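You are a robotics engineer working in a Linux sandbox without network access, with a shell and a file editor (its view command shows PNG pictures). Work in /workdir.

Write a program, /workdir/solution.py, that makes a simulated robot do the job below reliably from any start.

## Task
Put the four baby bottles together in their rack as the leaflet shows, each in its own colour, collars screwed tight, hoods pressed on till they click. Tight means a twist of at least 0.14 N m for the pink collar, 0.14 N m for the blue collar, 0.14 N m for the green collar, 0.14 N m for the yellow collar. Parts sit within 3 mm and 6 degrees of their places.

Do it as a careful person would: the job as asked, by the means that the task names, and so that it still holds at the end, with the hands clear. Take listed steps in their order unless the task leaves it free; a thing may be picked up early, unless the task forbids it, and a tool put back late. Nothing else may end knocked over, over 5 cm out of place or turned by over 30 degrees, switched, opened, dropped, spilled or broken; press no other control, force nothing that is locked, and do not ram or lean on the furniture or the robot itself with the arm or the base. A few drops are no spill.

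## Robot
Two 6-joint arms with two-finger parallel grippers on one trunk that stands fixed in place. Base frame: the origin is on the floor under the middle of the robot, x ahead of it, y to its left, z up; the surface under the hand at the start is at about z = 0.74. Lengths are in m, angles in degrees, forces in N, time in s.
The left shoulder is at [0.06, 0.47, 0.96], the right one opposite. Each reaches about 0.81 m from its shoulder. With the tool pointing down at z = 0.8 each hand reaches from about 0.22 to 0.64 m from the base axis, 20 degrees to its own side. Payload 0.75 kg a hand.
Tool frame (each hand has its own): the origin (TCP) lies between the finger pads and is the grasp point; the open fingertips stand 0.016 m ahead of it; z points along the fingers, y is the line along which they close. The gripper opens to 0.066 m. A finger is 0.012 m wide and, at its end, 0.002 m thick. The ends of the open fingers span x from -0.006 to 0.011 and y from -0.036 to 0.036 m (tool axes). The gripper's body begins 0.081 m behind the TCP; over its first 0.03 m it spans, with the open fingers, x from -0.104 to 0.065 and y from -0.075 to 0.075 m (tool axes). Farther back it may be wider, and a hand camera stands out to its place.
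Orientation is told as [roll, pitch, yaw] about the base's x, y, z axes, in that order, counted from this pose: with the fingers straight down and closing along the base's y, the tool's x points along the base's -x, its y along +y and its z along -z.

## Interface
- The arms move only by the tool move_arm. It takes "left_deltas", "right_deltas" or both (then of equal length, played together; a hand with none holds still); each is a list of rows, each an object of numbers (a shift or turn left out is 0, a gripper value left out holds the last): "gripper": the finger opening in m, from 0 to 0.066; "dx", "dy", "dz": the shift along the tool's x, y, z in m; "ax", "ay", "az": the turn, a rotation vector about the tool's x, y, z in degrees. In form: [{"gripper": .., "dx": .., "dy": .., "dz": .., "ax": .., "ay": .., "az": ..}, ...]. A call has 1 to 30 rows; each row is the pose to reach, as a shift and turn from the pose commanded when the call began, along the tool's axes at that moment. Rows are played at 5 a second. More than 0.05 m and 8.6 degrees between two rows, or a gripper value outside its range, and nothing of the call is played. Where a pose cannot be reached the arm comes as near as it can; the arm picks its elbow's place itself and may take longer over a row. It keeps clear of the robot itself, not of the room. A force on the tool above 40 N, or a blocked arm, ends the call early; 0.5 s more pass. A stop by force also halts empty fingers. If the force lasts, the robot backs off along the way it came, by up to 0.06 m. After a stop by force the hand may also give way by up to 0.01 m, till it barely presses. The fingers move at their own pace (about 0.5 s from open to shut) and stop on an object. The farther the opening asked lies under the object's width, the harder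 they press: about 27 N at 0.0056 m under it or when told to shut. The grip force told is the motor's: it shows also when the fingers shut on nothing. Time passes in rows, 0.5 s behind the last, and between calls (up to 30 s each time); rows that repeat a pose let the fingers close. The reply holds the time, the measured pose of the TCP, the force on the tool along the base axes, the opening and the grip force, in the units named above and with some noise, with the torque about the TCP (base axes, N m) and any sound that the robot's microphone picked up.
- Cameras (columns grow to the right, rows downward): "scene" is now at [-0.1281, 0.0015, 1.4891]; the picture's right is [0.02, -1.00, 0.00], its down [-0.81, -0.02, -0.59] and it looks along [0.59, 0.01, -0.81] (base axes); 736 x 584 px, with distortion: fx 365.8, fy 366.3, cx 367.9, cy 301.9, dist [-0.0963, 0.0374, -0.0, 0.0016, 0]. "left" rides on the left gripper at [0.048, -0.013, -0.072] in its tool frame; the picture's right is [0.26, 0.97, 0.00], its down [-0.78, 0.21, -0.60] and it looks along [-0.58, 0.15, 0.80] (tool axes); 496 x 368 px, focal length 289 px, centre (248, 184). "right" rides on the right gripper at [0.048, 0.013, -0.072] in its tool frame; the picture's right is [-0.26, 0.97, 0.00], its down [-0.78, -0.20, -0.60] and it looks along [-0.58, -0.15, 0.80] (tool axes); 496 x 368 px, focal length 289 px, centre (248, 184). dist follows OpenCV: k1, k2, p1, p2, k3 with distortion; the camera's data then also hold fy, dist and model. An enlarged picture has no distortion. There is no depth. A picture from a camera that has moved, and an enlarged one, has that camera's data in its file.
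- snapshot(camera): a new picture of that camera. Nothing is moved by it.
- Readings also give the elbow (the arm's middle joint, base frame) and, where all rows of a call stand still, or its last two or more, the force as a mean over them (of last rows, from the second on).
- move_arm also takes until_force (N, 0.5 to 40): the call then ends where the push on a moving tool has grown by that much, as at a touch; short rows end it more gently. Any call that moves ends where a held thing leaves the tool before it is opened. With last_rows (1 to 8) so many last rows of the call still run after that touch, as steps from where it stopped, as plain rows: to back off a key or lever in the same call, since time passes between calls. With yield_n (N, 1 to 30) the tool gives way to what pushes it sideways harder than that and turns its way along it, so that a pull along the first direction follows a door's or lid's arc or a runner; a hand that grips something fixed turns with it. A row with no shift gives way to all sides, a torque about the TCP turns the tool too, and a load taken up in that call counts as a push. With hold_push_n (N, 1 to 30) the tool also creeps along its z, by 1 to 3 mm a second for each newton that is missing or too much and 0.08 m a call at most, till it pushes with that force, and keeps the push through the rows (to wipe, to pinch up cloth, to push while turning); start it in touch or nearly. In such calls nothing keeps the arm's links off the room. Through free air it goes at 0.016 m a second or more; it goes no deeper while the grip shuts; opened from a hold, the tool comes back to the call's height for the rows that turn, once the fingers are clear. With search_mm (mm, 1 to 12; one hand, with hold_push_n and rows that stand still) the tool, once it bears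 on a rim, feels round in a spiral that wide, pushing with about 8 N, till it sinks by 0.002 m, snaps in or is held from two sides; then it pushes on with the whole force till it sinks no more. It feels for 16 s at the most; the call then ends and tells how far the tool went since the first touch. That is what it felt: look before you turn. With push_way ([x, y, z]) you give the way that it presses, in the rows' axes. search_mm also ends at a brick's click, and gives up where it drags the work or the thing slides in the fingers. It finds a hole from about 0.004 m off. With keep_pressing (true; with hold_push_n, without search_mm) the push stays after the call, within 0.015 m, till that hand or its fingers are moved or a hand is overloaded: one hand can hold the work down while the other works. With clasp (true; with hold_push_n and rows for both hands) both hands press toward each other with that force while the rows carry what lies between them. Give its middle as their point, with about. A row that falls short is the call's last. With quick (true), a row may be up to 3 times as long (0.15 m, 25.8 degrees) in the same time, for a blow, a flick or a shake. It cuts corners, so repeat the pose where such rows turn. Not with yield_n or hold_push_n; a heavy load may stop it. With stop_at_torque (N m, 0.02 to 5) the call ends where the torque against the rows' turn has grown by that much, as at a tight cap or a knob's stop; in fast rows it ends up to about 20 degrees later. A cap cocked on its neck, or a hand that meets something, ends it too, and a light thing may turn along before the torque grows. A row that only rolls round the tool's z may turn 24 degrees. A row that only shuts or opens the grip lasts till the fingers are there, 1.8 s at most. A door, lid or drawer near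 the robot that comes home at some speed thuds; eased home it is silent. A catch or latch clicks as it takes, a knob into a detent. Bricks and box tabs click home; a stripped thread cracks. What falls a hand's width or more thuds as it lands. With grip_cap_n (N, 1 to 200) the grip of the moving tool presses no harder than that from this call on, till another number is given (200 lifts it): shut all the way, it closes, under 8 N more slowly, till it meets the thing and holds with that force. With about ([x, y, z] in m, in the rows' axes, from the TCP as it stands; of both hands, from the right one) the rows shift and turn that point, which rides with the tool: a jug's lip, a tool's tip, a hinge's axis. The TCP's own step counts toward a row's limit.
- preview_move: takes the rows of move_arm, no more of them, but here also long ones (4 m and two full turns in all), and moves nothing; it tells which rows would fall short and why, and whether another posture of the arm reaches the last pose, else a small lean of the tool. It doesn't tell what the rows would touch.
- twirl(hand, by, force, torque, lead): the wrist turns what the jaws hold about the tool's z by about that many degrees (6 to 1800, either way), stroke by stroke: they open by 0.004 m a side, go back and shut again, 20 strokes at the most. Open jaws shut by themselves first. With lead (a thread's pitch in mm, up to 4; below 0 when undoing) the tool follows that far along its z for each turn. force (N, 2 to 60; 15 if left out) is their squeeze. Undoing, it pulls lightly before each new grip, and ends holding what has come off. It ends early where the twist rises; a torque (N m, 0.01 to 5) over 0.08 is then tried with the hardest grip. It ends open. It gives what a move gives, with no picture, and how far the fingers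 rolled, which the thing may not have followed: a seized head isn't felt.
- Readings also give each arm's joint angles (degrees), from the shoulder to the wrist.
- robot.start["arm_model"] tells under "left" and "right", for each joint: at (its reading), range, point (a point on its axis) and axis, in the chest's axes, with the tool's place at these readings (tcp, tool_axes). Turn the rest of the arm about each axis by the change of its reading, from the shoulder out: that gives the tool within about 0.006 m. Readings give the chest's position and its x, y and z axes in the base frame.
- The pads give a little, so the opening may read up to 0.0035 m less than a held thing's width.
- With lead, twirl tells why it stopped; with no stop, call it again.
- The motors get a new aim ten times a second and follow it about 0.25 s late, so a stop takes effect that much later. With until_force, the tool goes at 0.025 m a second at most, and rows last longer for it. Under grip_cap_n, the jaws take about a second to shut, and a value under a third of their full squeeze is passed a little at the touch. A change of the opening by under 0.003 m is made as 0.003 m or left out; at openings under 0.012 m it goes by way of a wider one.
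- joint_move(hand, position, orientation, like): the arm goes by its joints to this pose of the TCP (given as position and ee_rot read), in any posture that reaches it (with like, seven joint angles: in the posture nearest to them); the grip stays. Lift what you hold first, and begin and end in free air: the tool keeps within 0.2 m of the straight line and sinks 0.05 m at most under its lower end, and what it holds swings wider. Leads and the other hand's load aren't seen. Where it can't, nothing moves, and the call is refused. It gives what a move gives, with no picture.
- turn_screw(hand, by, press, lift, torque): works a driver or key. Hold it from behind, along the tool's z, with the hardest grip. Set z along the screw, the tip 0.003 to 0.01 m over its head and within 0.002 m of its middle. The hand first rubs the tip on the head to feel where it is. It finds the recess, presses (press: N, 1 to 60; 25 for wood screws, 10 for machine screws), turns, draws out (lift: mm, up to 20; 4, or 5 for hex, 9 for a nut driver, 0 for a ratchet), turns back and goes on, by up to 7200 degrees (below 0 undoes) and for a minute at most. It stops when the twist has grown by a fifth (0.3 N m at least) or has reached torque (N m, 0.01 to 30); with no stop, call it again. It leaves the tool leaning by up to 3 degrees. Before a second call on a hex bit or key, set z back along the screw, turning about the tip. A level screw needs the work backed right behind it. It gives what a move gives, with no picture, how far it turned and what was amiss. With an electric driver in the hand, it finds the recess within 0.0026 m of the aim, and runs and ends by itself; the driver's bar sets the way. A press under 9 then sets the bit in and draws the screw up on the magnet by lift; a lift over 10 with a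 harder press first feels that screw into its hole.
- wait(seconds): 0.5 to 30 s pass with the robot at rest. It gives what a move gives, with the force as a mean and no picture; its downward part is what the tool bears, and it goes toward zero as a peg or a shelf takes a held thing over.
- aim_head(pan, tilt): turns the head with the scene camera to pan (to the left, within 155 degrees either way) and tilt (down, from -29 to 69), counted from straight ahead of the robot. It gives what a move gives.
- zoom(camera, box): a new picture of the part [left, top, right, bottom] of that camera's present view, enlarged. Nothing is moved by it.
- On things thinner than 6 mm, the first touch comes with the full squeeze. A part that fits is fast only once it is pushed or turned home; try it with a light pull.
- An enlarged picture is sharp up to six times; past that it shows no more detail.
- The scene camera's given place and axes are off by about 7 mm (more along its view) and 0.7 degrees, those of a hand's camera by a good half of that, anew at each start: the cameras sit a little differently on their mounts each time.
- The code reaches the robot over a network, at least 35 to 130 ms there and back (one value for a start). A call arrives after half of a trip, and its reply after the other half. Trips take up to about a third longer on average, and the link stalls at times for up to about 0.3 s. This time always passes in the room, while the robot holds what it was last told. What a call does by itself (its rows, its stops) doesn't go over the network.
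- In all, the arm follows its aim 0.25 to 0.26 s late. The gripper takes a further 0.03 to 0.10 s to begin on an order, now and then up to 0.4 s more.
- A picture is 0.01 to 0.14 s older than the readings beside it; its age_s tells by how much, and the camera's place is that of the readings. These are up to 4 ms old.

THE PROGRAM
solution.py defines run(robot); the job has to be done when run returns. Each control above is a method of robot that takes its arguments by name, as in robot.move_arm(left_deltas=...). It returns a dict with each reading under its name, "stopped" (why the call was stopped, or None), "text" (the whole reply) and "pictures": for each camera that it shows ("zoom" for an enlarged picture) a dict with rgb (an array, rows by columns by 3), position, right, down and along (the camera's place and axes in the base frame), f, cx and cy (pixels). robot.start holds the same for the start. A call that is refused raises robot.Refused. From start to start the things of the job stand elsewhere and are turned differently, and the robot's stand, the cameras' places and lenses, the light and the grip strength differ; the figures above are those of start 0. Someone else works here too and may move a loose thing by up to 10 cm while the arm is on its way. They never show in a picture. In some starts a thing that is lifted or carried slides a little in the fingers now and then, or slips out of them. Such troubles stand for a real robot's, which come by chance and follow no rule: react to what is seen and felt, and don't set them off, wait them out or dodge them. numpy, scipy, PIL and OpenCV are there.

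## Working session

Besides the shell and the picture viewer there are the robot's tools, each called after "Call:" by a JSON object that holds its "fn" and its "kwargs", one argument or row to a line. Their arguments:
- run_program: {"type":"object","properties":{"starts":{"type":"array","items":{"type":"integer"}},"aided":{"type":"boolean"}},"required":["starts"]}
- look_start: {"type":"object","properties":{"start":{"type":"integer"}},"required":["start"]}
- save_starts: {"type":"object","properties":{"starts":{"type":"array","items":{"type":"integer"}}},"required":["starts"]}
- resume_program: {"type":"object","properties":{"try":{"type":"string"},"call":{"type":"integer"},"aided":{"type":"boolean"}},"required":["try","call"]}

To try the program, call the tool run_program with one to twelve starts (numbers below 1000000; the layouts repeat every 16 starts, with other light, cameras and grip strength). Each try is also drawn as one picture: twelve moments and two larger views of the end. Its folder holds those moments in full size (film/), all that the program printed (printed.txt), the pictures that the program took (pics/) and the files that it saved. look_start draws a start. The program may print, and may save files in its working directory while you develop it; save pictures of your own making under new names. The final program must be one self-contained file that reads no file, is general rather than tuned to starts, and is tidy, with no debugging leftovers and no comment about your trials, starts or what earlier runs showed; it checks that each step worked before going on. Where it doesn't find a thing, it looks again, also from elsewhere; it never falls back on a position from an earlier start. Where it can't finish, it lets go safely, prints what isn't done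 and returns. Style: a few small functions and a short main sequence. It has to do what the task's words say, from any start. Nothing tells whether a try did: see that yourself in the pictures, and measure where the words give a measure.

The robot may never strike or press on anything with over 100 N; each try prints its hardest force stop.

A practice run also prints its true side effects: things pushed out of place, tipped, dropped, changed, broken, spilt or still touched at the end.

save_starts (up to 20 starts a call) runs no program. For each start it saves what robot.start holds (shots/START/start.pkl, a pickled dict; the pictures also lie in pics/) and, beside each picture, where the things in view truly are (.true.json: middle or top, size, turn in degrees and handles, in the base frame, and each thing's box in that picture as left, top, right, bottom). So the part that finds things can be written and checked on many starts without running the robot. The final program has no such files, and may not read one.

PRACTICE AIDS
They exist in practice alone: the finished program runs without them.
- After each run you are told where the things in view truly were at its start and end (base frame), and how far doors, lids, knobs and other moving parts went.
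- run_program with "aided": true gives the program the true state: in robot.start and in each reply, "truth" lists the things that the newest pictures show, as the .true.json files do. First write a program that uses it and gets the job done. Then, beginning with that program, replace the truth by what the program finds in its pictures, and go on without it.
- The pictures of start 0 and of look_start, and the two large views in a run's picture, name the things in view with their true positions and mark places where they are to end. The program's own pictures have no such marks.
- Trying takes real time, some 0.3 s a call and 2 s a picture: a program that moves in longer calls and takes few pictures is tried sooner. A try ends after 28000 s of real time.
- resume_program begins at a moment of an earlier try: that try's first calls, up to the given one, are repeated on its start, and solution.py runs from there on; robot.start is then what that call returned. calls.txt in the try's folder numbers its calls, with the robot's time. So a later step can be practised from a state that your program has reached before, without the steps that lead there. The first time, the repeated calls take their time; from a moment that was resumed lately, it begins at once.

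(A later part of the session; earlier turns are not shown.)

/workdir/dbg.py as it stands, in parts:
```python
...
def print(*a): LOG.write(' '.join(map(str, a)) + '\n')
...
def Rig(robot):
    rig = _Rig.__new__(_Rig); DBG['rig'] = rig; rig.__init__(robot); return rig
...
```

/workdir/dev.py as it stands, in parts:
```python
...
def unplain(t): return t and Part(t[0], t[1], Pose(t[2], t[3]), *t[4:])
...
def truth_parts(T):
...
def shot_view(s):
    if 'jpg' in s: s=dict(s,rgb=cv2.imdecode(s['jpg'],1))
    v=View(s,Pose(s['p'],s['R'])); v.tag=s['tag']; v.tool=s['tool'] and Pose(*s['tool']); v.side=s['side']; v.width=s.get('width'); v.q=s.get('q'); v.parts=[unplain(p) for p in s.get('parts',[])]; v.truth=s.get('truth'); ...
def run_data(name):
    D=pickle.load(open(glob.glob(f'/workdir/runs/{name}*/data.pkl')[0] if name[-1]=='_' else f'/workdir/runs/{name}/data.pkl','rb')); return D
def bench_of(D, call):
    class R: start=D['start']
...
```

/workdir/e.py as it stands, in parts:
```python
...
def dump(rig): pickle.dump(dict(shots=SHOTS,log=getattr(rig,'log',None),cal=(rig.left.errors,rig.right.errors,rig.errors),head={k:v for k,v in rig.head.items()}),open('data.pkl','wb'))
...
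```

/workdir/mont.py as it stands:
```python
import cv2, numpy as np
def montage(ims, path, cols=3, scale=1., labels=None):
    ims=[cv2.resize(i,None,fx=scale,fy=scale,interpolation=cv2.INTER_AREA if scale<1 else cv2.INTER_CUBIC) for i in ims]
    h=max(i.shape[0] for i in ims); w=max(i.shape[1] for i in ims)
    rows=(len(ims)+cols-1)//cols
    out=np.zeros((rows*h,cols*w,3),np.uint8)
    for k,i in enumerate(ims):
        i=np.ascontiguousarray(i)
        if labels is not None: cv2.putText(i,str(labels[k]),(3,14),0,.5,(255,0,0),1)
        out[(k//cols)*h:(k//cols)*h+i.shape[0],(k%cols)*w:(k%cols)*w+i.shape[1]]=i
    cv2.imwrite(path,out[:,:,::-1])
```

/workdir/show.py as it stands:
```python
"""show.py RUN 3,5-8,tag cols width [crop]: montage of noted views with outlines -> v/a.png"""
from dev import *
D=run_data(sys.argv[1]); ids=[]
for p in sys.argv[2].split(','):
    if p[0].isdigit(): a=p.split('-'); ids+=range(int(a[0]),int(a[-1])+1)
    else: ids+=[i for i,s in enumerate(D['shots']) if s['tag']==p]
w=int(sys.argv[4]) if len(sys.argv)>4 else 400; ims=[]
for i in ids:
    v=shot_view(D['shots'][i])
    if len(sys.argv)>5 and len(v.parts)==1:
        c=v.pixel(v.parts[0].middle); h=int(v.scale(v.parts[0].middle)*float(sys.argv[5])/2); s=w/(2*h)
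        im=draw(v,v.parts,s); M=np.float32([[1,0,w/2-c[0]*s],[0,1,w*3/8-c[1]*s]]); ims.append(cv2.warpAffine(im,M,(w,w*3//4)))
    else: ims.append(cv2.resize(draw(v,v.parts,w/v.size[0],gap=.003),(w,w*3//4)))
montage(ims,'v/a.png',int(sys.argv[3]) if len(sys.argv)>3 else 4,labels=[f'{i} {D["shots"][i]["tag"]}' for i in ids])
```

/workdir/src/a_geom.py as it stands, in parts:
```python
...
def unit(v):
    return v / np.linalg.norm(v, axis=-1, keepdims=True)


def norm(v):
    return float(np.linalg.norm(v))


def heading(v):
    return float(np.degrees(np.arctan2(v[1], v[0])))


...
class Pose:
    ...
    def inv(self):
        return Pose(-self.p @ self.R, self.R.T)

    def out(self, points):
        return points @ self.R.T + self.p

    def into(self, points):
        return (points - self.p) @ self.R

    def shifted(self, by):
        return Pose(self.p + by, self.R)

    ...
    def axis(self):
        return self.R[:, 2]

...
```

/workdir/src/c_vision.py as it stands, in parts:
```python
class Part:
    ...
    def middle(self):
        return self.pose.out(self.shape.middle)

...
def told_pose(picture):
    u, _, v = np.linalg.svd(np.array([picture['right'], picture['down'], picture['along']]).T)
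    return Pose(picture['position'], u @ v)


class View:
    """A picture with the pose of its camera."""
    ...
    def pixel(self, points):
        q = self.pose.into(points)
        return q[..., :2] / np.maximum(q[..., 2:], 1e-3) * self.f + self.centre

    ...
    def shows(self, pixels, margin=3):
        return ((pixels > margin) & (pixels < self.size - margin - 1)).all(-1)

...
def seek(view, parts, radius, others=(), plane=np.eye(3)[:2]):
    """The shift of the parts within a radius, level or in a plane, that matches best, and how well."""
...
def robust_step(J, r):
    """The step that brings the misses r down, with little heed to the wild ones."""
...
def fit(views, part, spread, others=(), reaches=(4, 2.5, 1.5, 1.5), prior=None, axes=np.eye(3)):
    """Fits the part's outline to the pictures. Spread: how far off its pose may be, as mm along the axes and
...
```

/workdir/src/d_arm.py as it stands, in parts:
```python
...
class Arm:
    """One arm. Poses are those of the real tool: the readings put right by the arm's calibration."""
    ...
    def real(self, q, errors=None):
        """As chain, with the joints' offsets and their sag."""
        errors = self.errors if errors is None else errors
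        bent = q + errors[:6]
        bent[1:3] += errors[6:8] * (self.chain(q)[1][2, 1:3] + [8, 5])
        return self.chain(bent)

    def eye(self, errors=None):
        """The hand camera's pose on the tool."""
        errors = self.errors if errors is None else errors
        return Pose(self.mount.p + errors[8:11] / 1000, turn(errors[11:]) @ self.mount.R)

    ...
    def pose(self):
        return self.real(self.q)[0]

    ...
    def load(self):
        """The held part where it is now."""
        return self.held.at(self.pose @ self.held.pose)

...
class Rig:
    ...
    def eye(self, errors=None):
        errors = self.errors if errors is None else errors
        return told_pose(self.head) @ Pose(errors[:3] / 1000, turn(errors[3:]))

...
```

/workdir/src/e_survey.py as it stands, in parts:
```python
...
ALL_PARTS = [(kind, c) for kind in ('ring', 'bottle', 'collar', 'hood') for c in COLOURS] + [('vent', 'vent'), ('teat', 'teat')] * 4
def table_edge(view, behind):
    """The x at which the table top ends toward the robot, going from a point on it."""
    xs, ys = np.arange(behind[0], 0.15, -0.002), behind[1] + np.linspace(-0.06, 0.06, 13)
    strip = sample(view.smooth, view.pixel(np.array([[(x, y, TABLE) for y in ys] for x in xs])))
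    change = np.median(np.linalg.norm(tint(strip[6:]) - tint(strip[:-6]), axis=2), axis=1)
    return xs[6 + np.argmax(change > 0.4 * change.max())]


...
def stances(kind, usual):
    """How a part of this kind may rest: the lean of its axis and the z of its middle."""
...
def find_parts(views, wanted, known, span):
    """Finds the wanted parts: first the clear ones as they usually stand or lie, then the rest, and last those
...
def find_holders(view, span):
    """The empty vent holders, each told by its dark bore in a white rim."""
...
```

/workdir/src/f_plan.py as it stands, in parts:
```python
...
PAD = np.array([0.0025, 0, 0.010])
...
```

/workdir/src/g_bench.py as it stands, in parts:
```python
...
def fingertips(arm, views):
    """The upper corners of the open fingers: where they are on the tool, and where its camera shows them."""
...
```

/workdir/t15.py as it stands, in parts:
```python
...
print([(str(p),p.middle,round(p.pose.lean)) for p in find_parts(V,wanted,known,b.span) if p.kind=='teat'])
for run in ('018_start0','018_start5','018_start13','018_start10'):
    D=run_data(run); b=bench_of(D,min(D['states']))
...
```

View /workdir/v/a.png

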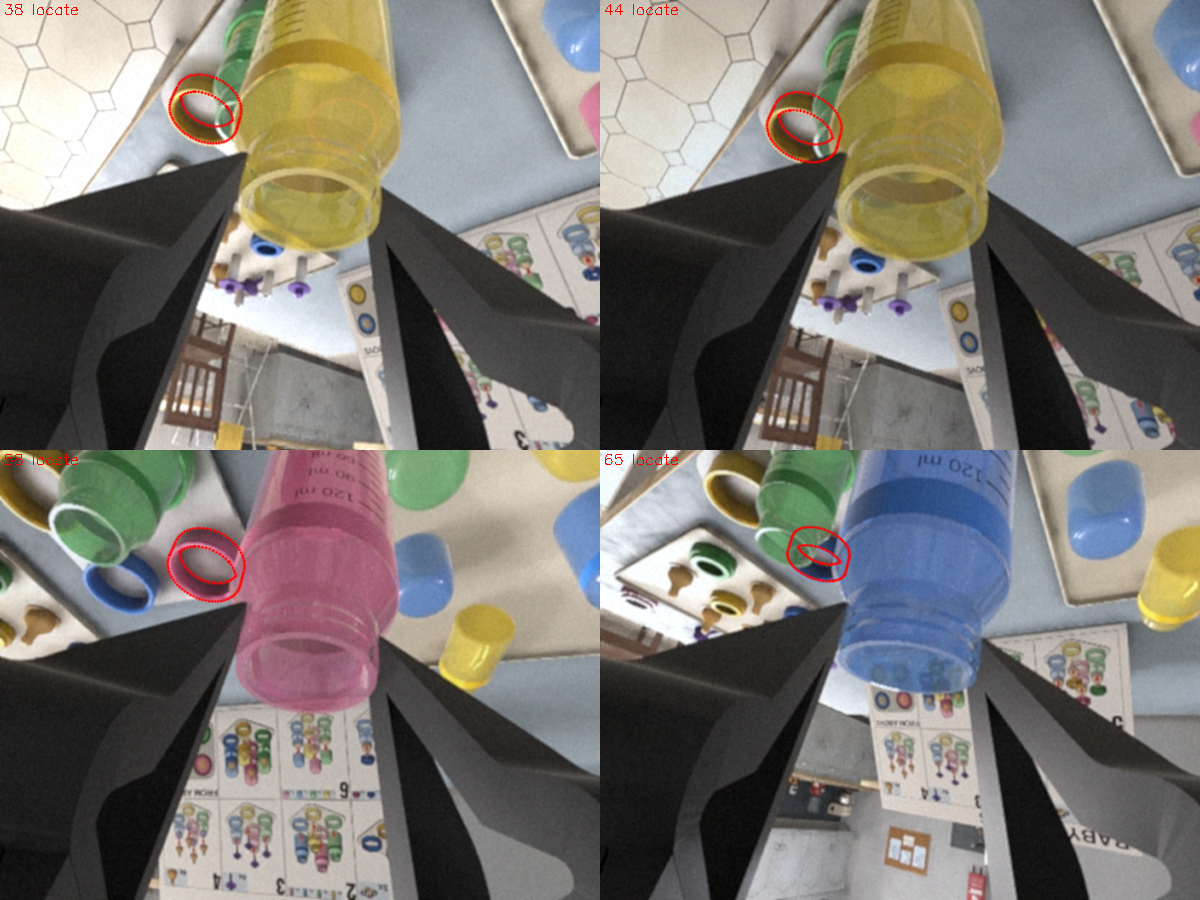

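```bash
cd /workdir && ls runs/019_start5/film/ | head -30; sed -n '1054,1062p' runs/019_start12/calls.txt | cut -c1-420; ls runs/019_start12 | head
```

```text
00_0s.png
01_24s.png
02_70s.png
03_102s.png
04_136s.png
05_173s.png
06_241s.png
07_302s.png
08_375s.png
09_463s.png
10_647s.png
11_741s.png
1054 1489.2 s move_arm
1055 1490.0 s move_arm
1056 1491.6 s move_arm
1057 1492.4 s move_arm
1058 1493.2 s move_arm
1059 1497.2 s move_arm
1060 1499.4 s move_arm
1061 1500.8 s move_arm
1062 1502.1 s move_arm
calls.txt
data.pkl
film
film.png
log.txt
pics
printed.txt
solution.py
```

```bash
cd /workdir && python3 - <<'E'
import cv2, numpy as np
a=cv2.imread('runs/019_start5/film/08_375s.png'); b=cv2.imread('runs/019_start5/film/09_463s.png'); print(a.shape)
f=lambda i:cv2.resize(i[110:330,250:480],None,fx=3,fy=3,interpolation=cv2.INTER_CUBIC)
cv2.imwrite('v/b.png',np.hstack([f(a),f(b)]))
E
python3 show.py 019_start5 88,89,90,95 2 560
```

```text
(400, 640, 3)
```

View /workdir/v/b.png

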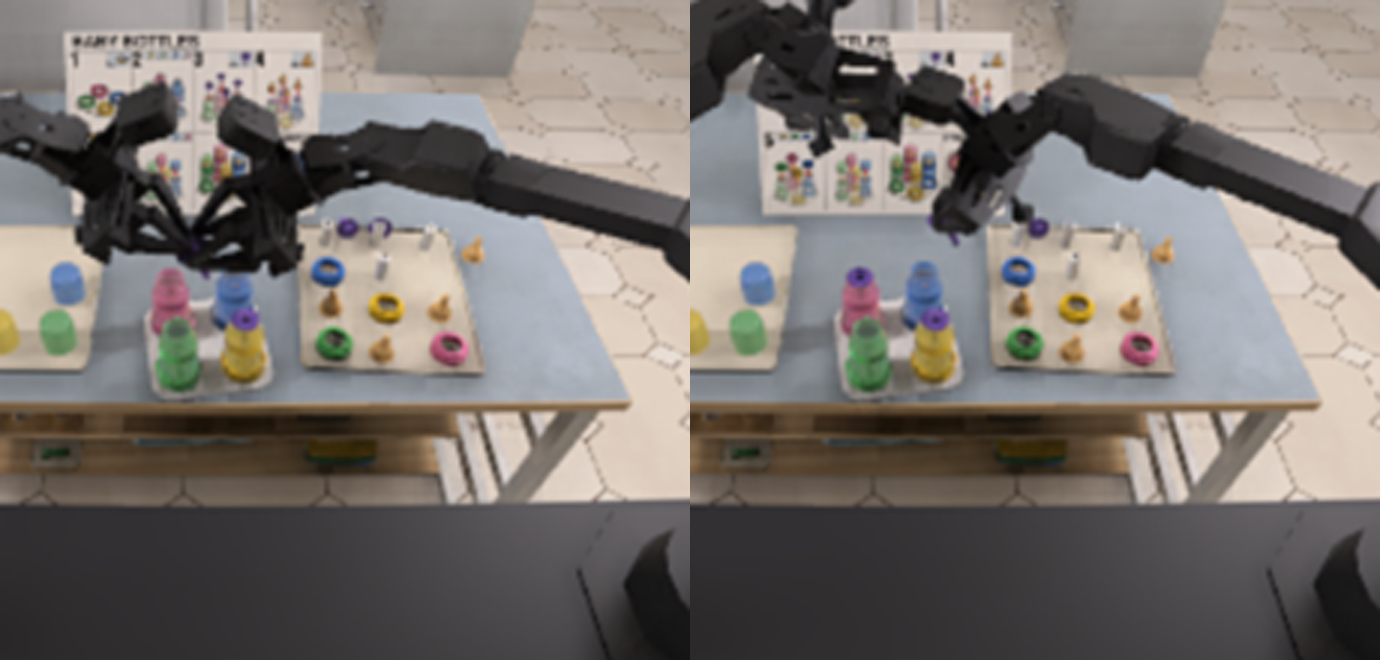

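View /workdir/v/a.png

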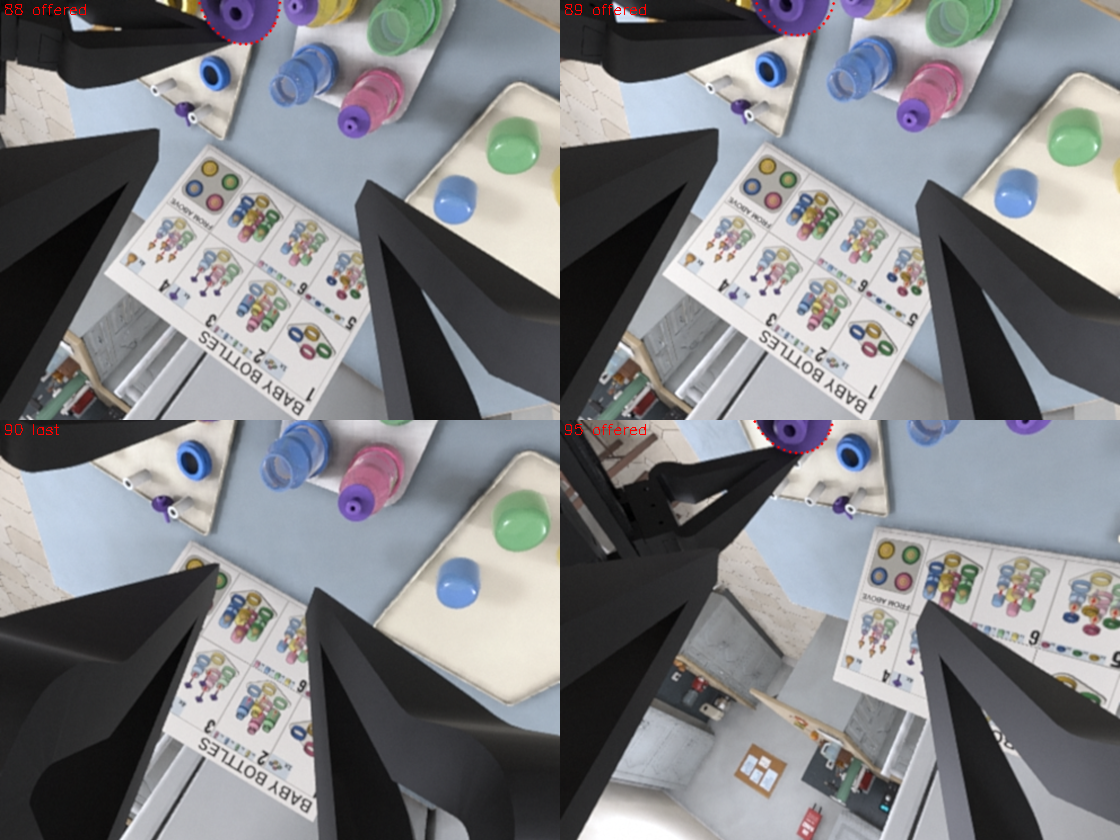

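```bash
cd /workdir && cat t9.py | head -30; cat t10.py; cat > t17.py <<'E'
from dev import *
ims=[]; OUT={}
for d in sorted(glob.glob('runs/006_*')+glob.glob('runs/016_*')):
    n=int(d.split('start')[1])
    D=pickle.load(open(d+'/data.pkl','rb')); T=D[0][1]
    V=[View(p,told_pose(p)) for p,_ in D[1:]]; rg=find_parts(V[1:2],ALL_PARTS[:4],[],(.25,.75)); near=min(rg,key=lambda r:r.pose.p[0]); e=table_edge(V[1],[near.pose.p[0]-.06,np.mean([r.pose.p[1] for r in rg])+.0]); span=(e,e+.42); F=find_parts(V,ALL_PARTS[4:],rg,span); H=[h for v in V[2:] for h in find_holders(v,span)]
    pl=lambda L:[(p.kind,p.colour,p.pose.p,p.pose.R) for p in L]
    OUT[n]=dict(edge=e,rings=pl(rg),loose=pl(F),holders=pl(H))
    L=[p for p in F if p.pose.lean>30]
    print(n,round(e,3),len(F),[(p.middle.round(3).tolist(),round(heading(p.pose.axis))) for p in L])
    if L: ims.append(cv2.resize(V[2].rgb.astype(np.uint8)[90:400,30:520],None,fx=1.2,fy=1.2))
pickle.dump(OUT,open('layouts.pkl','wb'))
montage(ims,'v/a.png',3)
E
python3 t17.py
```

```text
from dev import *
class R: pass
def rig_of(n):
    r=R(); r.start=pickle.load(open(f'shots/{n}/start.pkl','rb')); return Rig(r)
if __name__=='__main__':
  for n in range(16):
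    rig=rig_of(n)
    T=[t for f in glob.glob(f'shots/{n}/pics/*scene*.true.json') for t in (lambda j: j if isinstance(j,list) else j.get('things',j))(json.load(open(f)))]
    rack=[t for t in T if 'rack' in t['name']][0]
    rings=[p for p in truth_parts(T) if p.kind=='ring']
    xs=[t['centre'][0] for t in T if 'rack' not in t['name']]
    d=lambda a:[round(norm((r.pose.p-a.shoulder)[:2]),3) for r in rings]
    print(n,rack['centre'][:2],round(rack['yaw']),'minx',min(xs),'L',d(rig.left),'R',d(rig.right))
from t9 import *
import time
for n in (0,5,11,12,10):
    rig=rig_of(n); b=Bench(rig)
    T=[t for f in glob.glob(f'shots/{n}/pics/*scene*.true.json') for t in (lambda j: j if isinstance(j,list) else j.get('things',j))(json.load(open(f)))]
    P=truth_parts(T); b.stacks={p.colour:[p] for p in P if p.kind=='ring'}; b.loose=[p for p in P if p.kind!='ring']
    b.edge=min(t['centre'][0] for t in T)-.08
    t=time.time(); g=rack_goal(b); arm,tool=pinch_plan(b,g); print(n,rack_pose(b).p,g.p,arm.side,round(180-tool.lean),arm.posture(rack_pose(b)@tool),arm.posture(g@tool),round(time.time()-t,1))
    M=g@rack_pose(b).inv(); b.stacks={c:[Part('ring',c,Pose(M.out(s[0].pose.p)))] for c,s in b.stacks.items()}
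    for kind in ORDER[1:]:
        cols=list(COLOURS)
        while cols:
            parts=[p for p in b.loose if p.kind==kind and p.colour in (kind,*cols)]
            if parts:
                t=time.time()
                try:
                    pl=best_plan(b,parts,cols); c=pl.colour; b.replace(pl.part,None); print('   ',pl.part,pl.part.pose.p,pl.arm.side,round(pl.cost,1),round(180-pl.grasp.lean),c,round(time.time()-t,1))
                except Trouble as e: print(e); c=cols[0]
            else: c=cols[0]
            cols.remove(c); b.stacks[c].append(Part(kind,c if kind not in('vent','teat') else kind,seat_of(b,kind,c)))
            if kind=='collar':
                t=time.time(); arm,tool,ang=stroke_plan(b,c); print('    screw',c,arm.side,round(180-tool.lean),len(ang)*5-5,round(time.time()-t,1))
1 0.322 20 []
10 0.3 20 []
11 0.344 20 [([0.587, -0.265, 0.755], -90)]
4 0.275 20 [([0.555, -0.371, 0.755], -120)]
5 0.362 20 [([0.692, -0.222, 0.755], 180), ([0.606, -0.296, 0.755], -60)]
6 0.279 20 [([0.638, -0.288, 0.755], 165)]
8 0.282 20 [([0.613, -0.148, 0.755], -135)]
9 0.267 19 []
16 0.268 20 []
18 0.276 20 []
23 0.282 20 []
28 0.378 20 [([0.601, -0.415, 0.755], -120), ([0.698, -0.295, 0.755], -105)]
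29 0.266 20 []
30 0.305 20 [([0.644, 0.405, 0.792], 0)]
```

View /workdir/v/a.png

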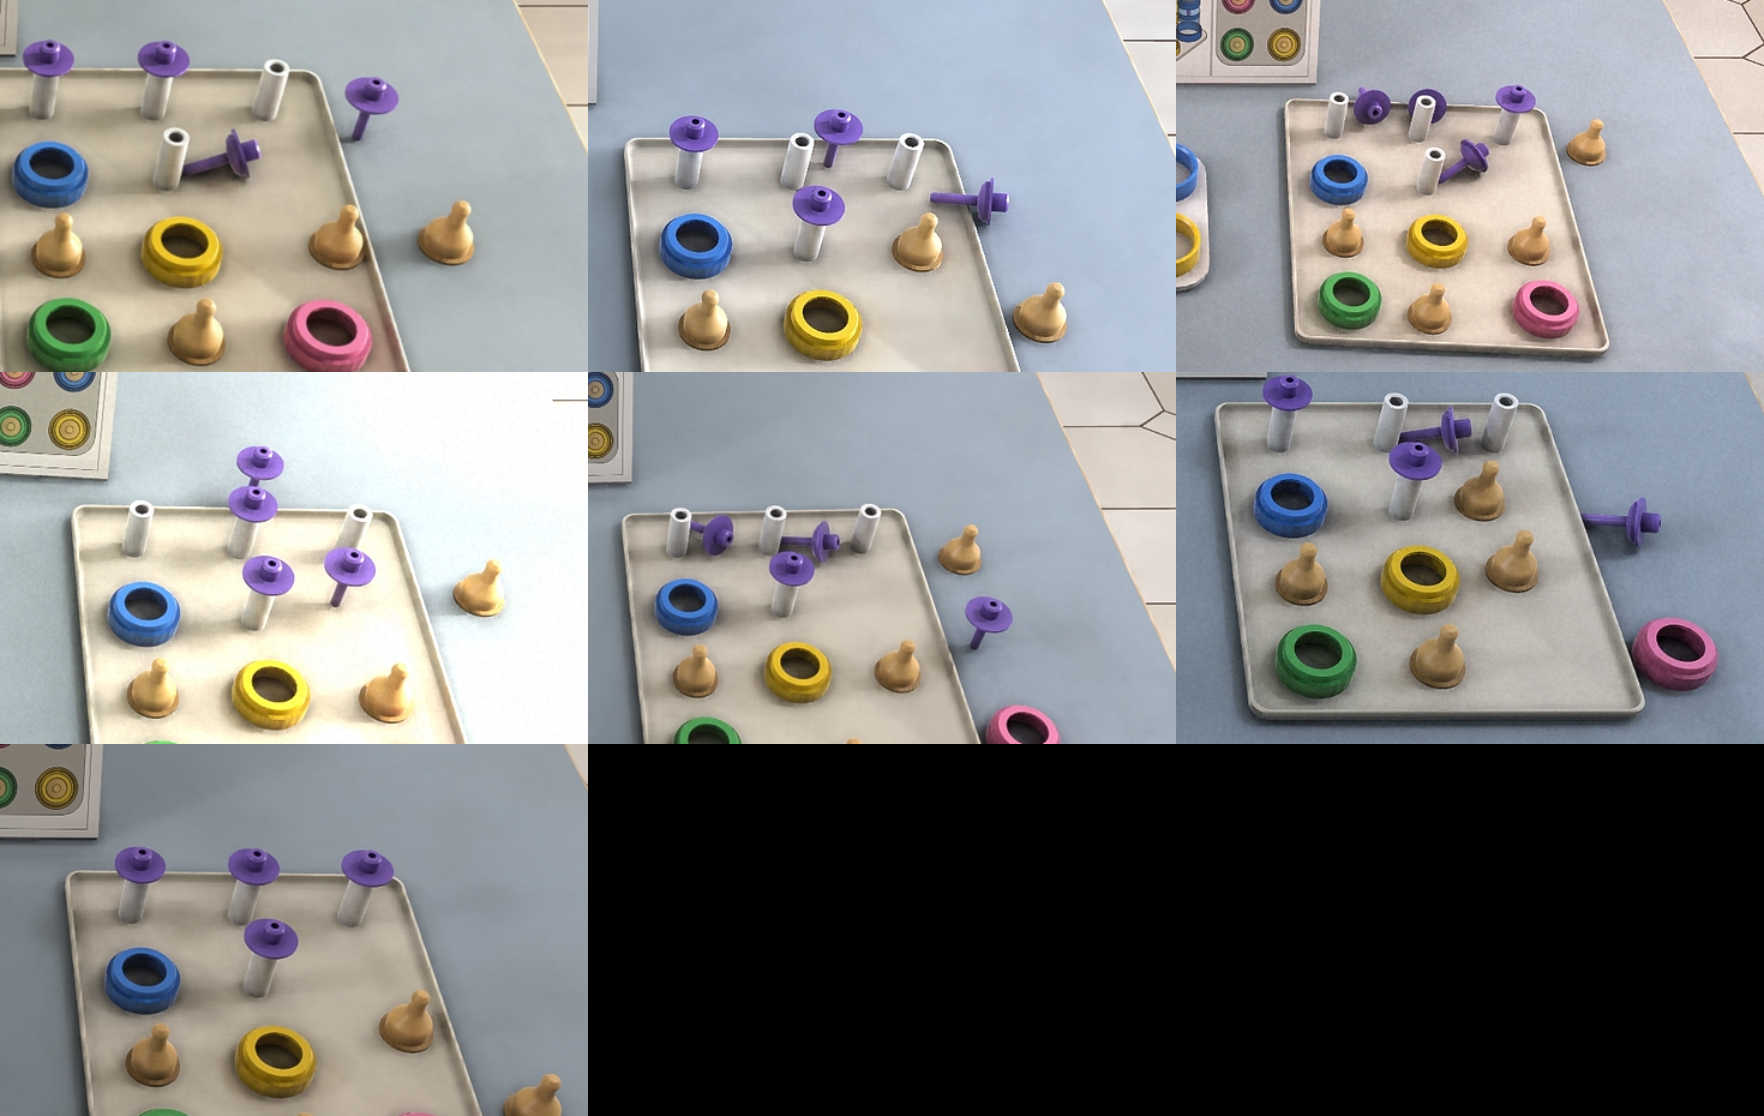

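```bash
cd /workdir && cat > t18.py <<'E'
from dev import *
def pts(arm, opening):
    fingers = [(PAD[0] + i * (0.0075 + 0.17 * s), side * (opening / 2 + j * (0.002 + 0.25 * s)), 0.016 - s)
               for s in (0, 0.008, 0.016, 0.025, 0.035, 0.05, 0.065, 0.08) for i in (-1, 0, 1) for j in (0, 1) for side in (-1, 1)]
    body = list(itertools.product(np.linspace(-0.104, 0.065, 18), np.linspace(-0.075, 0.075, 16), [-0.081,-.095,-.111]))
    cam=arm.mount.out(np.array(list(itertools.product(np.linspace(-.025,.025,6),np.linspace(-.025,.025,6),(0,-.015,-.03)))))
    return dict(f=np.array(fingers),b=np.array(body),c=cam)
D=run_data('019_start5'); b=bench_of(D,56); L,R=b.rig.arms
for g,ts in ((75,(76,77,78)),(87,(88,89,90)),(94,(95,96)),(112,(113,114)),(119,(120,)),(125,(126,127))):
    G=Pose(*D['shots'][g]['tool'])
    for t in ts:
        T=Pose(*D['shots'][t]['tool']); A=pts(R,.036); B=pts(L,D['shots'][t]['width'])
        d={}
        for ka,a in A.items():
            for kb,bb in B.items():
                dist,i=cKDTree(G.out(a)).query(T.out(bb)); k=dist.argmin(); d[ka+kb]=(dist[k],a[i[k]],bb[k])
        o=sorted(d,key=lambda k:d[k][0])[:3]
        print(g,t,'angle',round(np.degrees(np.arccos(G.axis@T.axis))),[(k,round(d[k][0]*1000),(d[k][1]*1000).round().astype(int).tolist(),(d[k][2]*1000).round().astype(int).tolist()) for k in o])
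E
python3 t18.py
```

```text
75 76 angle 105 [('ff', 38, [-9, 26, -9], [10, -33, 16]), ('bb', 62, [-104, 75, -81], [-84, -75, -81]), ('bf', 64, [-54, -35, -81], [-5, 35, 16])]
75 77 angle 106 [('ff', 14, [-8, -24, 0], [10, 33, 16]), ('bb', 38, [-104, 75, -81], [-104, -65, -81]), ('bf', 73, [-24, -25, -81], [-5, 33, 16])]
75 78 angle 102 [('ff', 13, [-6, 18, 8], [10, -14, 16]), ('bb', 32, [-104, 75, -81], [-94, -65, -81]), ('bf', 74, [-24, -15, -81], [-5, 16, 16])]
87 88 angle 57 [('bf', 2, [-104, -5, -95], [21, -49, -49]), ('bc', 4, [-104, 35, -95], [62, -33, -56]), ('bb', 14, [-104, 45, -111], [65, -45, -81])]
87 89 angle 56 [('bf', 1, [-94, -15, -81], [18, -46, -34]), ('bc', 4, [-104, 25, -95], [51, -41, -62]), ('bb', 12, [-104, 35, -111], [65, -45, -81])]
87 90 angle 51 [('bc', 2, [-94, -5, -95], [51, -41, -62]), ('bb', 3, [-104, -5, -111], [45, -45, -81]), ('bf', 5, [-94, -35, -81], [21, -32, -49])]
94 95 angle 62 [('bb', 3, [-104, 75, -111], [55, -75, -81]), ('bf', 4, [-94, -15, -81], [-11, -42, -19]), ('bc', 8, [-104, 75, -81], [68, -45, -68])]
94 96 angle 61 [('bb', 2, [-104, 75, -95], [65, -65, -81]), ('bf', 3, [-94, -5, -81], [2, -46, -34]), ('bc', 8, [-104, 65, -81], [68, -45, -68])]
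112 113 angle 59 [('bc', 2, [-104, 55, -81], [59, -12, -62]), ('bf', 3, [-74, -5, -81], [16, -41, -19]), ('bb', 5, [-104, 55, -111], [65, -35, -81])]
112 114 angle 60 [('bc', 2, [-94, 25, -95], [44, -39, -68]), ('bb', 2, [-94, 45, -111], [65, -45, -81]), ('bf', 2, [-84, -5, -95], [21, -51, -49])]
119 120 angle 58 [('bc', 1, [-94, 55, -111], [68, -45, -68]), ('bf', 2, [-104, -5, -81], [2, -33, -49]), ('bb', 6, [-104, 55, -111], [65, -45, -81])]
125 126 angle 58 [('bc', 1, [-84, 55, -95], [62, -33, -56]), ('bf', 3, [-84, -15, -81], [2, -42, -19]), ('bb', 5, [-104, 65, -111], [65, -35, -81])]
125 127 angle 56 [('bb', 2, [-104, 65, -81], [65, -5, -81]), ('bc', 2, [-94, 35, -95], [46, -29, -68]), ('bf', 2, [-94, 5, -111], [24, -55, -64])]
```

```bash
cd /workdir && cat > t19.py <<'E'
from dev import *
import time
# size bias of the outline: px offset when the part is put at its true place (pose from the run), per kind
RUNS=['019_start5','019_start10','019_start12','019_start13','018_start0']
def edge_bias(view, part, others):
    p,share,_=fit([view],part,[10,10,10,.01,.01],others)
    return p,share
for run in RUNS:
    D=run_data(run); b=bench_of(D,min(D['states'])); print(run)
    for arm in b.rig.arms: print('  ',arm.side,arm.errors)
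    rows={}
    for s in D['shots']:
        if s['tag'] in('last','seat','examine') and len(s['parts'])==1 and s['side']:
            p=unplain(s['parts'][0]); T=[t for t in s['truth'] if p.kind in t['name'] and norm(np.array(t['centre'])-p.middle)<.015 and t['tilt']<3]
            if T and p.pose.lean<5: rows.setdefault((s['side'],'seat' if s['tag']=='seat' else 'tray',p.kind in('bottle','hood')),[]).append((p.middle-T[0]['centre'])*1000)
    for k in sorted(rows): print('    ',k,len(rows[k]),np.mean(rows[k],0),np.std(rows[k],0))
E
python3 t19.py; grep -h "adjust" runs/019_start10/log.txt | cut -c1-250
```

```text
019_start5
   left [-2.49 -0.63 -0.31  6.29  1.62 -0.17 -0.05 -0.01  5.43  5.2   2.47 -0.01  0.4  -0.13]
   right [ 1.5   0.38 -0.36 -4.09 -1.02 -0.02  0.01 -0.04  0.42 -0.46 -5.31 -0.29  0.01 -0.12]
     ('left', 'seat', False) 1 [ 1.82 -0.54 -1.47] [0. 0. 0.]
     ('left', 'seat', True) 5 [ 1.95  0.38 -0.6 ] [1.36 0.21 0.59]
     ('left', 'tray', True) 8 [-1.16  1.98  3.41] [0.63 0.41 0.74]
     ('right', 'seat', False) 1 [ 2.49 -1.81 -0.82] [0. 0. 0.]
     ('right', 'tray', False) 2 [ 3.47 -0.47 -3.41] [0.05 0.1  0.17]
019_start10
   left [-0.14 -0.06 -0.31  0.09 -0.9  -3.85  0.02 -0.03  3.09 -5.51 -0.07  0.08  0.45 -0.31]
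   right [-0.    0.77 -1.65 -1.06  0.39 -0.36 -0.02 -0.08  1.73  7.95 -5.23 -0.36  0.02  1.05]
     ('left', 'seat', True) 2 [5.04 0.94 0.65] [0.67 0.57 1.09]
     ('left', 'tray', True) 12 [5.46 0.64 1.02] [0.92 0.5  0.72]
     ('right', 'seat', False) 1 [ 7.45 -0.65 -2.35] [0. 0. 0.]
     ('right', 'tray', False) 15 [11.07 -0.84  1.08] [2.64 1.98 2.  ]
019_start12
   left [-0.82 -0.31 -0.21  1.59  0.85 -1.3  -0.02 -0.02  6.74 -2.56 -1.45  0.09  0.12 -0.28]
   right [-0.85 -0.42  0.54  2.12 -0.56 -3.46  0.05  0.02 -0.58  2.09  0.91  0.   -0.05  0.29]
     ('left', 'seat', False) 2 [ 1.58  1.36 -1.19] [0.13 1.03 0.08]
     ('left', 'seat', True) 4 [ 1.93  0.94 -1.05] [1.64 1.36 0.86]
     ('left', 'tray', False) 1 [ 1.01  0.18 -1.15] [0. 0. 0.]
     ('left', 'tray', True) 14 [0.31 2.23 1.61] [1.36 0.3  0.77]
     ('right', 'seat', False) 8 [0.49 0.6  0.9 ] [0.64 0.55 1.43]
     ('right', 'seat', True) 1 [ 0.17 -0.73  1.48] [0. 0. 0.]
     ('right', 'tray', False) 16 [ 0.58  0.37 -0.32] [0.92 0.56 1.19]
019_start13
   left [-2.07 -0.54  0.02  1.99  1.2   3.91 -0.16 -0.12 -0.77  2.73  5.08 -0.02 -0.68 -0.13]
   right [ 0.04 -0.29 -0.57  1.93 -1.62 -1.46  0.   -0.03 -1.68  1.91  1.96 -0.04  0.04  0.58]
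     ('left', 'seat', True) 6 [ 6.97  3.23 -0.62] [1.39 1.4  1.14]
     ('left', 'tray', True) 11 [0.87 7.75 3.44] [1.4  1.57 1.1 ]
     ('right', 'seat', False) 10 [ 4.99  5.08 -0.23] [0.77 0.73 1.05]
     ('right', 'tray', False) 20 [7.8  5.38 1.81] [0.84 0.95 0.97]
018_start0
   left [-0.67  0.42 -0.94  1.88  0.31 -0.65  0.   -0.05  2.5   4.12 -1.23  0.03 -0.31 -0.02]
   right [ 0.68  0.44 -0.15 -3.24 -0.03 -2.01  0.03 -0.02  2.66  4.53  0.27  0.05 -0.08 -0.06]
     ('left', 'seat', True) 6 [ 2.47 -2.5  -1.12] [0.36 0.77 1.08]
     ('left', 'tray', True) 6 [ 4.2  -1.09  1.03] [1.08 0.59 1.17]
     ('right', 'seat', False) 10 [ 2.31 -3.27  0.66] [0.54 0.67 1.25]
     ('right', 'tray', False) 10 [ 0.78 -2.95 -2.16] [1.37 0.9  1.37]
18s c15  adjust  [12, 8, 10, 11] [0.2 0.8 3.2] [-0.1 -3.8 -12.5 0.2 0.6 -0.5] [-0.041 0.045 0.045 0.021 -0.455 -0.014 -0.027 -0.160] 
21s c17  adjust  [12, 8, 10, 11, 6] [0.2 1.0 3.0] [-2.0 -7.2 -6.7 0.4 1.0 -0.1] [0.380 -0.125 0.095 0.094 0.356 0.213 -0.057 -0.017] 
31s c21  adjust  [12, 8, 10, 11, 6, 8, 6] [0.3 1.2 3.3] [-2.7 -6.9 -3.6 0.7 1.1 -0.0] [0.102 0.326 -0.072 0.262 0.689 0.106 -0.010 0.317] 
47s c29  adjust  [12, 8, 10, 11, 6, 8, 6, 12, 7, 6, 9] [0.4 1.5 3.9] [-2.8 -3.6 -1.3 1.1 1.1 -0.2] [0.191 -0.026 0.361 0.148 0.193 0.150 0.119 -0.134] 
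56s c32  adjust  [12, 8, 10, 11, 6, 8, 6, 12, 7, 6, 9, 8] [0.4 1.5 3.9] [-2.1 -3.5 -1.3 1.1 1.1 -0.2] [0.063 -0.113 -0.487 0.478 0.199 0.150 0.116 -0.136] 
59s c34  adjust  [12, 8, 10, 11, 6, 8, 6, 12, 7, 6, 9, 8, 7] [0.4 1.5 3.9] [-1.1 -4.6 -0.3 1.1 0.9 -0.3] [0.084 0.082 -0.352 0.095 0.194 0.145 0.114 -0.140] 
70s c38  adjust  [12, 8, 10, 11, 6, 8, 6, 12, 7, 6, 9, 8, 7, 5, 8] [0.5 1.4 3.9] [-1.5 -5.5 -1.0 0.9 1.0 -0.2] [0.565 -0.004 -0.023 0.237 0.186 0.113 0.144 -0.161] 
87s c46  adjust  [12, 8, 10, 11, 6, 8, 6, 12, 7, 6, 9, 8, 7, 5, 8, 5, 4, 11, 3] [0.5 1.6 4.2] [5.6 -5.1 0.8 1.0 0.5 -0.1] [0.212 0.107 0.132 -0.185 0.042 -0.186 -0.203 0.279] 
```

```bash
cd /workdir
cat > t20.py <<'E'
from dev import *
RUNS=['019_start5','019_start10','019_start12','019_start13','018_start0','018_start5','018_start10','018_start13']
OUT={}
for run in RUNS:
    D=run_data(run); b=bench_of(D,min(D['states'])); rig=b.rig; S=D['shots']
    cal=[i for i,s in enumerate(S) if s['tag']=='cal']; marks=[unplain(p) for p in S[cal[-1]]['parts']]
    seen=[]
    for i in [0,1,2]+cal:
        v=shot_view(S[i]); arm=v.side and getattr(rig,v.side)
        v.pose=arm.real(v.q)[0]@arm.eye() if arm else rig.eye()
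        found=[]
        for k,m in enumerate(marks):
            if v.shows(v.pixel(m.middle),5):
                others=[o for o in marks if o is not m]
                sh,score=seek(v,[m],.008,others); p,share,info=fit([v],m.shifted(sh),[10,10,10,.01,.01],others)
                if score>.45 and share>.55: found.append((k,v.pose.into(p.middle),v.pose.R.T@np.linalg.inv(info[:3,:3])@v.pose.R,share))
        seen.append((v.side,v.q,v.f,found))
    tips={}
    for arm in rig.arms:
        lens,c,px=fingertips(arm,[shot_view(S[i]) for i in cal if S[i]['side']==arm.side]); tips[arm.side]=(lens.f,lens.centre,c,px)
    tests=[]
    for s in S:
        if s['tag'] in('last','seat','examine') and len(s['parts'])==1 and s['side'] and s['q'] is not None:
            p=unplain(s['parts'][0]); T=[t for t in s['truth'] if p.kind in t['name'] and norm(np.array(t['centre'])-p.middle)<.02 and t['tilt']<3]
            if T and p.pose.lean<5: tests.append((s['side'],s['q'],Pose(s['p'],s['R']).into(p.middle),np.array(T[0]['centre']),p.kind,s['tag']))
    OUT[run]=dict(start={k:v for k,v in D['start'].items()},head=D['head'],marks=[(m.kind,m.colour,m.pose.p,m.pose.R) for m in marks],seen=seen,tips=tips,tests=tests,truth=S[0]['truth'])
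    print(run,len(marks),sum(len(s[3]) for s in seen),len(tests),flush=True)
pickle.dump(OUT,open('calib.pkl','wb'))
E
time python3 t20.py
```

```text
019_start5 20 156 17
019_start10 20 147 31
019_start12 20 148 46
019_start13 20 124 47
018_start0 20 141 32
018_start5 20 156 9
018_start10 20 145 30
018_start13 20 129 25
real	1m0.472s
user	0m58.821s
sys	0m0.901s
```

```bash
cd /workdir && cat > t21.py <<'E'
from dev import *
C=pickle.load(open('calib.pkl','rb'))
def setup(run):
    c=C[run]
    class R: start=c['start']
    rig=Rig(R); rig.head=c['head']; marks=[Part(k,col,Pose(p,Rm)) for k,col,p,Rm in c['marks']]
    return c,rig,marks
def solve(run, edge=0., px=0., floor=dict(bottle=1.5,hood=.8), base=.3, use_truth=False, tipw=.3, tipbias=(0,0,0), spread=None, kinds=None, lee=(.5,2), headw=1., grow=False, rigid=False, infl=4):
    c,rig,marks=setup(run); arms=dict(left=rig.left,right=rig.right)
    guess=np.r_[np.zeros(34),np.ravel([m.middle*1000 for m in marks])]; sg=np.full((len(marks),3),30.)
    if use_truth:
        for k,m in enumerate(marks):
            T=[t for t in truth_parts(c['truth']) if t.kind==m.kind and norm(t.middle-m.middle)<.03]
            if T: guess[34+3*k:37+3*k]=T[0].middle*1000; sg[k]=.5
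    sp=np.r_[spread if spread is not None else Arm.SPREAD, spread if spread is not None else Arm.SPREAD,5,5,8,.5,.5,.5]
    levels=1000*np.array([stances(m.kind,True)[0][1] for m in marks]); leeway=np.array([lee[0] if m.kind=='ring' else lee[1] for m in marks])
    obs=[]
    for side,q,f,found in c['seen']:
        found=[o for o in found if kinds is None or marks[o[0]].kind in kinds]
        if not found: continue
        W=[]
        for k,place,cov,share in found:
            m=marks[k]; d=norm(place); ray=place/d; e=np.hypot(edge*(2 if m.kind in('bottle','hood') else 1),px*d*1000/f)
            N=cov*infl+floor.get(m.kind,base)**2*np.eye(3)+np.outer(ray,ray)*(e*d/m.shape.radius)**2
            W.append(np.linalg.cholesky(np.linalg.inv(N)).T*(1 if side else headw))
        obs.append((side,q,np.array([o[0] for o in found]),np.array([o[1] for o in found]),np.array(W),f))
    groups=sorted({m.kind for m in marks}); gi=np.array([groups.index(m.kind) for m in marks]); rad=np.array([m.shape.radius for m in marks])*1000
    guess=np.r_[guess,np.zeros(len(groups))]; n=34+3*len(marks)
    cache={}
    def eye(side,q,x):
        e=x[:14] if side=='left' else x[14:28] if side else x[28:34]; key=(side,None if q is None else q.tobytes(),e.tobytes())
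        if key not in cache: cache[key]=arms[side].real(q,e)[0]@arms[side].eye(e) if side else rig.eye(e)
        return cache[key]
    def misses(x,raw=False):
        mid=x[34:n].reshape(-1,3); out=[x[:34]/sp,(mid[:,2]-levels)/leeway,(x[34:n]-guess[34:n])/sg.ravel(),x[n:]/(grow or 1e-3)]; R=[]
        for side,q,ks,pl,W,f in obs:
            d=(eye(side,q,x).into(mid[ks]/1000)-pl*(1+x[n:][gi[ks]]/rad[ks])[:,None])*1000; out.append(np.einsum('nij,nj->ni',W,d).ravel()); R.append((side,ks,pl,d,f))
        for side,(f,cen,corners,pix) in c['tips'].items():
            qq=arms[side].eye(x[:14] if side=='left' else x[14:28]).into(corners+np.array(tipbias)/1000); out.append(((qq[:,:2]/qq[:,2:]*f+cen-pix)/tipw).ravel())
        return R if raw else np.concatenate(out)
    x=guess.copy()
    for _ in range(4):
        r=misses(x); x=x+robust_step(np.array([misses(x+.01*e)-r for e in np.eye(len(x))]).T/.01,r)
    errs=[(side,tag=='seat',kind,(eye(side,q,x).out(pl)-T)*1000) for side,q,pl,T,kind,tag in c['tests']]
    return x,marks,misses(x,True),errs,misses(x)[-8:]*tipw,dict(zip(groups,x[n:].round(2)))
if __name__=='__main__':
  for run in C:
    x,marks,R,errs,tip,g=solve(run,edge=.5,use_truth=True,tipw=30)
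    print(run,'\n L',x[:14],'\n R',x[14:28],'\n tip px',tip)
    rows={}
    for side,ks,pl,d,f in R:
        for k,p,dd in zip(ks,pl,d): rows.setdefault((marks[k].kind,bool(side)),[]).append(dd@unit(p)/norm(p)*marks[k].shape.radius)
    print('  size bias mm',{f'{k[0]}{"" if k[1] else "H"}':(round(float(np.median(v)),2),round(float(np.std(v)),2)) for k,v in sorted(rows.items())})
    E=np.array([e[3] for e in errs]); print('  test',E.mean(0),E.std(0))
E
time python3 t21.py
```

```text
019_start5 
 L [-2.32 -0.33 -0.22  6.41  1.39 -0.17 -0.03  0.06  6.06  5.28  0.78 -0.02  0.22 -0.03] 
 R [ 1.57  0.27 -0.15 -3.99 -0.8   0.1  -0.02  0.02  0.14  0.42 -5.76 -0.15 -0.02 -0.  ] 
 tip px [ 1.9  -1.   -1.88 -2.13 -1.26 -0.91 -2.65 -0.96]
  size bias mm {'bottleH': (-0.05, 0.1), 'bottle': (0.02, 0.28), 'collarH': (-0.39, 0.05), 'collar': (-0.52, 0.32), 'hoodH': (-0.34, 0.07), 'hood': (-0.41, 0.2), 'ringH': (-0.11, 0.07), 'ring': (-0.16, 0.28), 'teatH': (-0.02, 0.01), 'teat': (0.0, 0.28)}
  test [-1.06 -0.32  0.21] [1.66 0.86 2.47]
019_start10 
 L [ 0.2  -0.83  0.92  0.2  -1.27 -3.26 -0.06  0.02  2.15 -5.36  0.36  0.05  0.56  0.07] 
 R [ 0.36 -0.1   0.14 -0.81 -0.5   1.1  -0.04  0.03  1.46  7.35 -5.85 -0.28  0.1  -0.  ] 
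 tip px [ 0.33 -1.24  2.32 -2.12 -0.9  -3.55  0.48 -0.97]
  size bias mm {'bottleH': (0.04, 0.11), 'bottle': (-0.04, 0.31), 'collarH': (-0.38, 0.08), 'collar': (-0.62, 0.43), 'hoodH': (-0.27, 0.08), 'hood': (-0.41, 0.29), 'ringH': (-0.17, 0.04), 'ring': (-0.15, 0.33), 'teatH': (-0.24, 0.14), 'teat': (-0.46, 0.45)}
  test [ 0.96 -0.12 -0.27] [1.01 1.27 1.12]
019_start12 
 L [-0.66 -0.21 -0.01  1.71  0.56 -0.87 -0.   -0.01  6.85 -2.84 -1.77 -0.    0.04  0.03] 
 R [-0.87 -0.26  0.5   2.16 -0.42 -3.1   0.02  0.07 -0.85  2.3  -0.48  0.09 -0.04 -0.07] 
 tip px [ 1.65  0.31  0.88 -1.18 -0.39 -3.31 -2.8  -1.54]
  size bias mm {'bottleH': (-0.1, 0.15), 'bottle': (-0.0, 0.21), 'collarH': (-0.35, 0.09), 'collar': (-0.42, 0.6), 'hoodH': (-0.38, 0.07), 'hood': (-0.38, 0.35), 'ringH': (-0.04, 0.08), 'ring': (-0.21, 0.29), 'teatH': (-0.02, 0.05), 'teat': (0.03, 0.28)}
  test [-0.4  -0.1  -0.14] [0.9  0.68 1.29]
019_start13 
 L [-1.28 -0.53  0.24  2.15  0.97  4.11 -0.12 -0.12 -0.49  2.39  4.67 -0.08 -0.72 -0.07] 
 R [ 0.16 -1.73  1.22  2.27 -1.72 -0.23 -0.09 -0.01 -1.13  0.7   6.21 -0.13 -0.18 -0.01] 
 tip px [ 1.51  0.68  0.15 -0.02 -2.13  5.13  6.33  5.87]
  size bias mm {'bottleH': (-0.05, 0.08), 'bottle': (-0.07, 0.39), 'collarH': (-0.19, 0.04), 'collar': (-0.54, 0.61), 'hoodH': (-0.34, 0.15), 'hood': (-0.58, 0.39), 'ringH': (-0.02, 0.06), 'ring': (-0.2, 0.34), 'teatH': (0.02, 0.05), 'teat': (-0.23, 0.69)}
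  test [0.21 1.48 0.03] [1.42 2.25 2.04]
018_start0 
 L [-0.69 -0.47  0.4   2.08 -0.14 -0.35 -0.   -0.01  2.4   3.85  0.08 -0.04 -0.29 -0.02] 
 R [ 0.97  0.93 -0.82 -3.24  0.46 -2.04  0.05 -0.01  2.59  4.32 -0.75  0.   -0.1  -0.06] 
 tip px [ 1.15  1.63  0.52  0.06  0.58 -3.57 -3.66 -2.89]
  size bias mm {'bottleH': (-0.04, 0.11), 'bottle': (0.08, 0.18), 'collarH': (-0.29, 0.06), 'collar': (-0.4, 0.18), 'hoodH': (-0.31, 0.1), 'hood': (-0.49, 0.35), 'ringH': (-0.04, 0.04), 'ring': (-0.03, 0.24), 'teatH': (0.07, 0.03), 'teat': (0.07, 0.24)}
  test [-0.19 -0.56 -0.83] [1.09 1.09 1.77]
018_start5 
 L [-2.38 -0.02 -0.54  6.47  1.61 -0.27  0.03  0.11  6.21  6.06  0.06  0.15  0.18 -0.03] 
 R [ 1.58  0.24 -0.02 -4.02 -0.95  0.13 -0.02  0.05  0.01  0.51 -6.13 -0.16  0.   -0.  ] 
 tip px [ 1.01 -2.2  -3.78 -3.21 -1.42 -1.54 -2.3  -2.55]
  size bias mm {'bottleH': (-0.07, 0.1), 'bottle': (-0.05, 0.22), 'collarH': (-0.39, 0.05), 'collar': (-0.5, 0.32), 'hoodH': (-0.33, 0.07), 'hood': (-0.4, 0.2), 'ringH': (-0.1, 0.07), 'ring': (-0.2, 0.26), 'teatH': (-0.03, 0.02), 'teat': (-0.04, 0.36)}
  test [ 0.57  0.79 -0.15] [1.11 1.01 2.31]
018_start10 
 L [ 0.26 -0.93  0.96  0.14 -1.25 -3.2  -0.06  0.01  2.26 -5.24  1.41  0.05  0.52  0.07] 
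 R [ 0.37 -0.11  0.17 -0.83 -0.55  1.17 -0.03  0.01  1.02  7.95 -5.85 -0.16  0.18 -0.01] 
 tip px [-0.84  0.09  2.83 -0.56 -2.26 -4.07 -1.3  -0.92]
  size bias mm {'bottleH': (0.03, 0.11), 'bottle': (-0.04, 0.31), 'collarH': (-0.4, 0.08), 'collar': (-0.63, 0.39), 'hoodH': (-0.27, 0.08), 'hood': (-0.44, 0.27), 'ringH': (-0.18, 0.04), 'ring': (-0.12, 0.31), 'teatH': (-0.25, 0.14), 'teat': (-0.45, 0.45)}
  test [ 0.89 -0.18 -1.27] [0.98 1.15 1.46]
018_start13 
 L [-1.26 -0.43  0.34  2.12  0.8   4.09 -0.13 -0.09 -0.51  2.47  3.8  -0.08 -0.75 -0.07] 
 R [ 0.22 -1.77  1.06  2.19 -1.5  -0.16 -0.09 -0.03 -1.03  0.62  7.4  -0.14 -0.2  -0.01] 
 tip px [ 2.12 -0.69 -0.75 -1.6  -2.89  7.12  7.75  7.52]
  size bias mm {'bottleH': (-0.09, 0.1), 'bottle': (-0.12, 0.42), 'collarH': (-0.25, 0.04), 'collar': (-0.49, 0.63), 'hoodH': (-0.34, 0.15), 'hood': (-0.56, 0.28), 'ringH': (-0.03, 0.04), 'ring': (-0.18, 0.33), 'teatH': (0.01, 0.02), 'teat': (-0.27, 0.46)}
  test [ 0.16  1.78 -0.05] [1.25 2.49 1.95]
real	0m3.453s
user	0m6.418s
sys	0m0.062s
```

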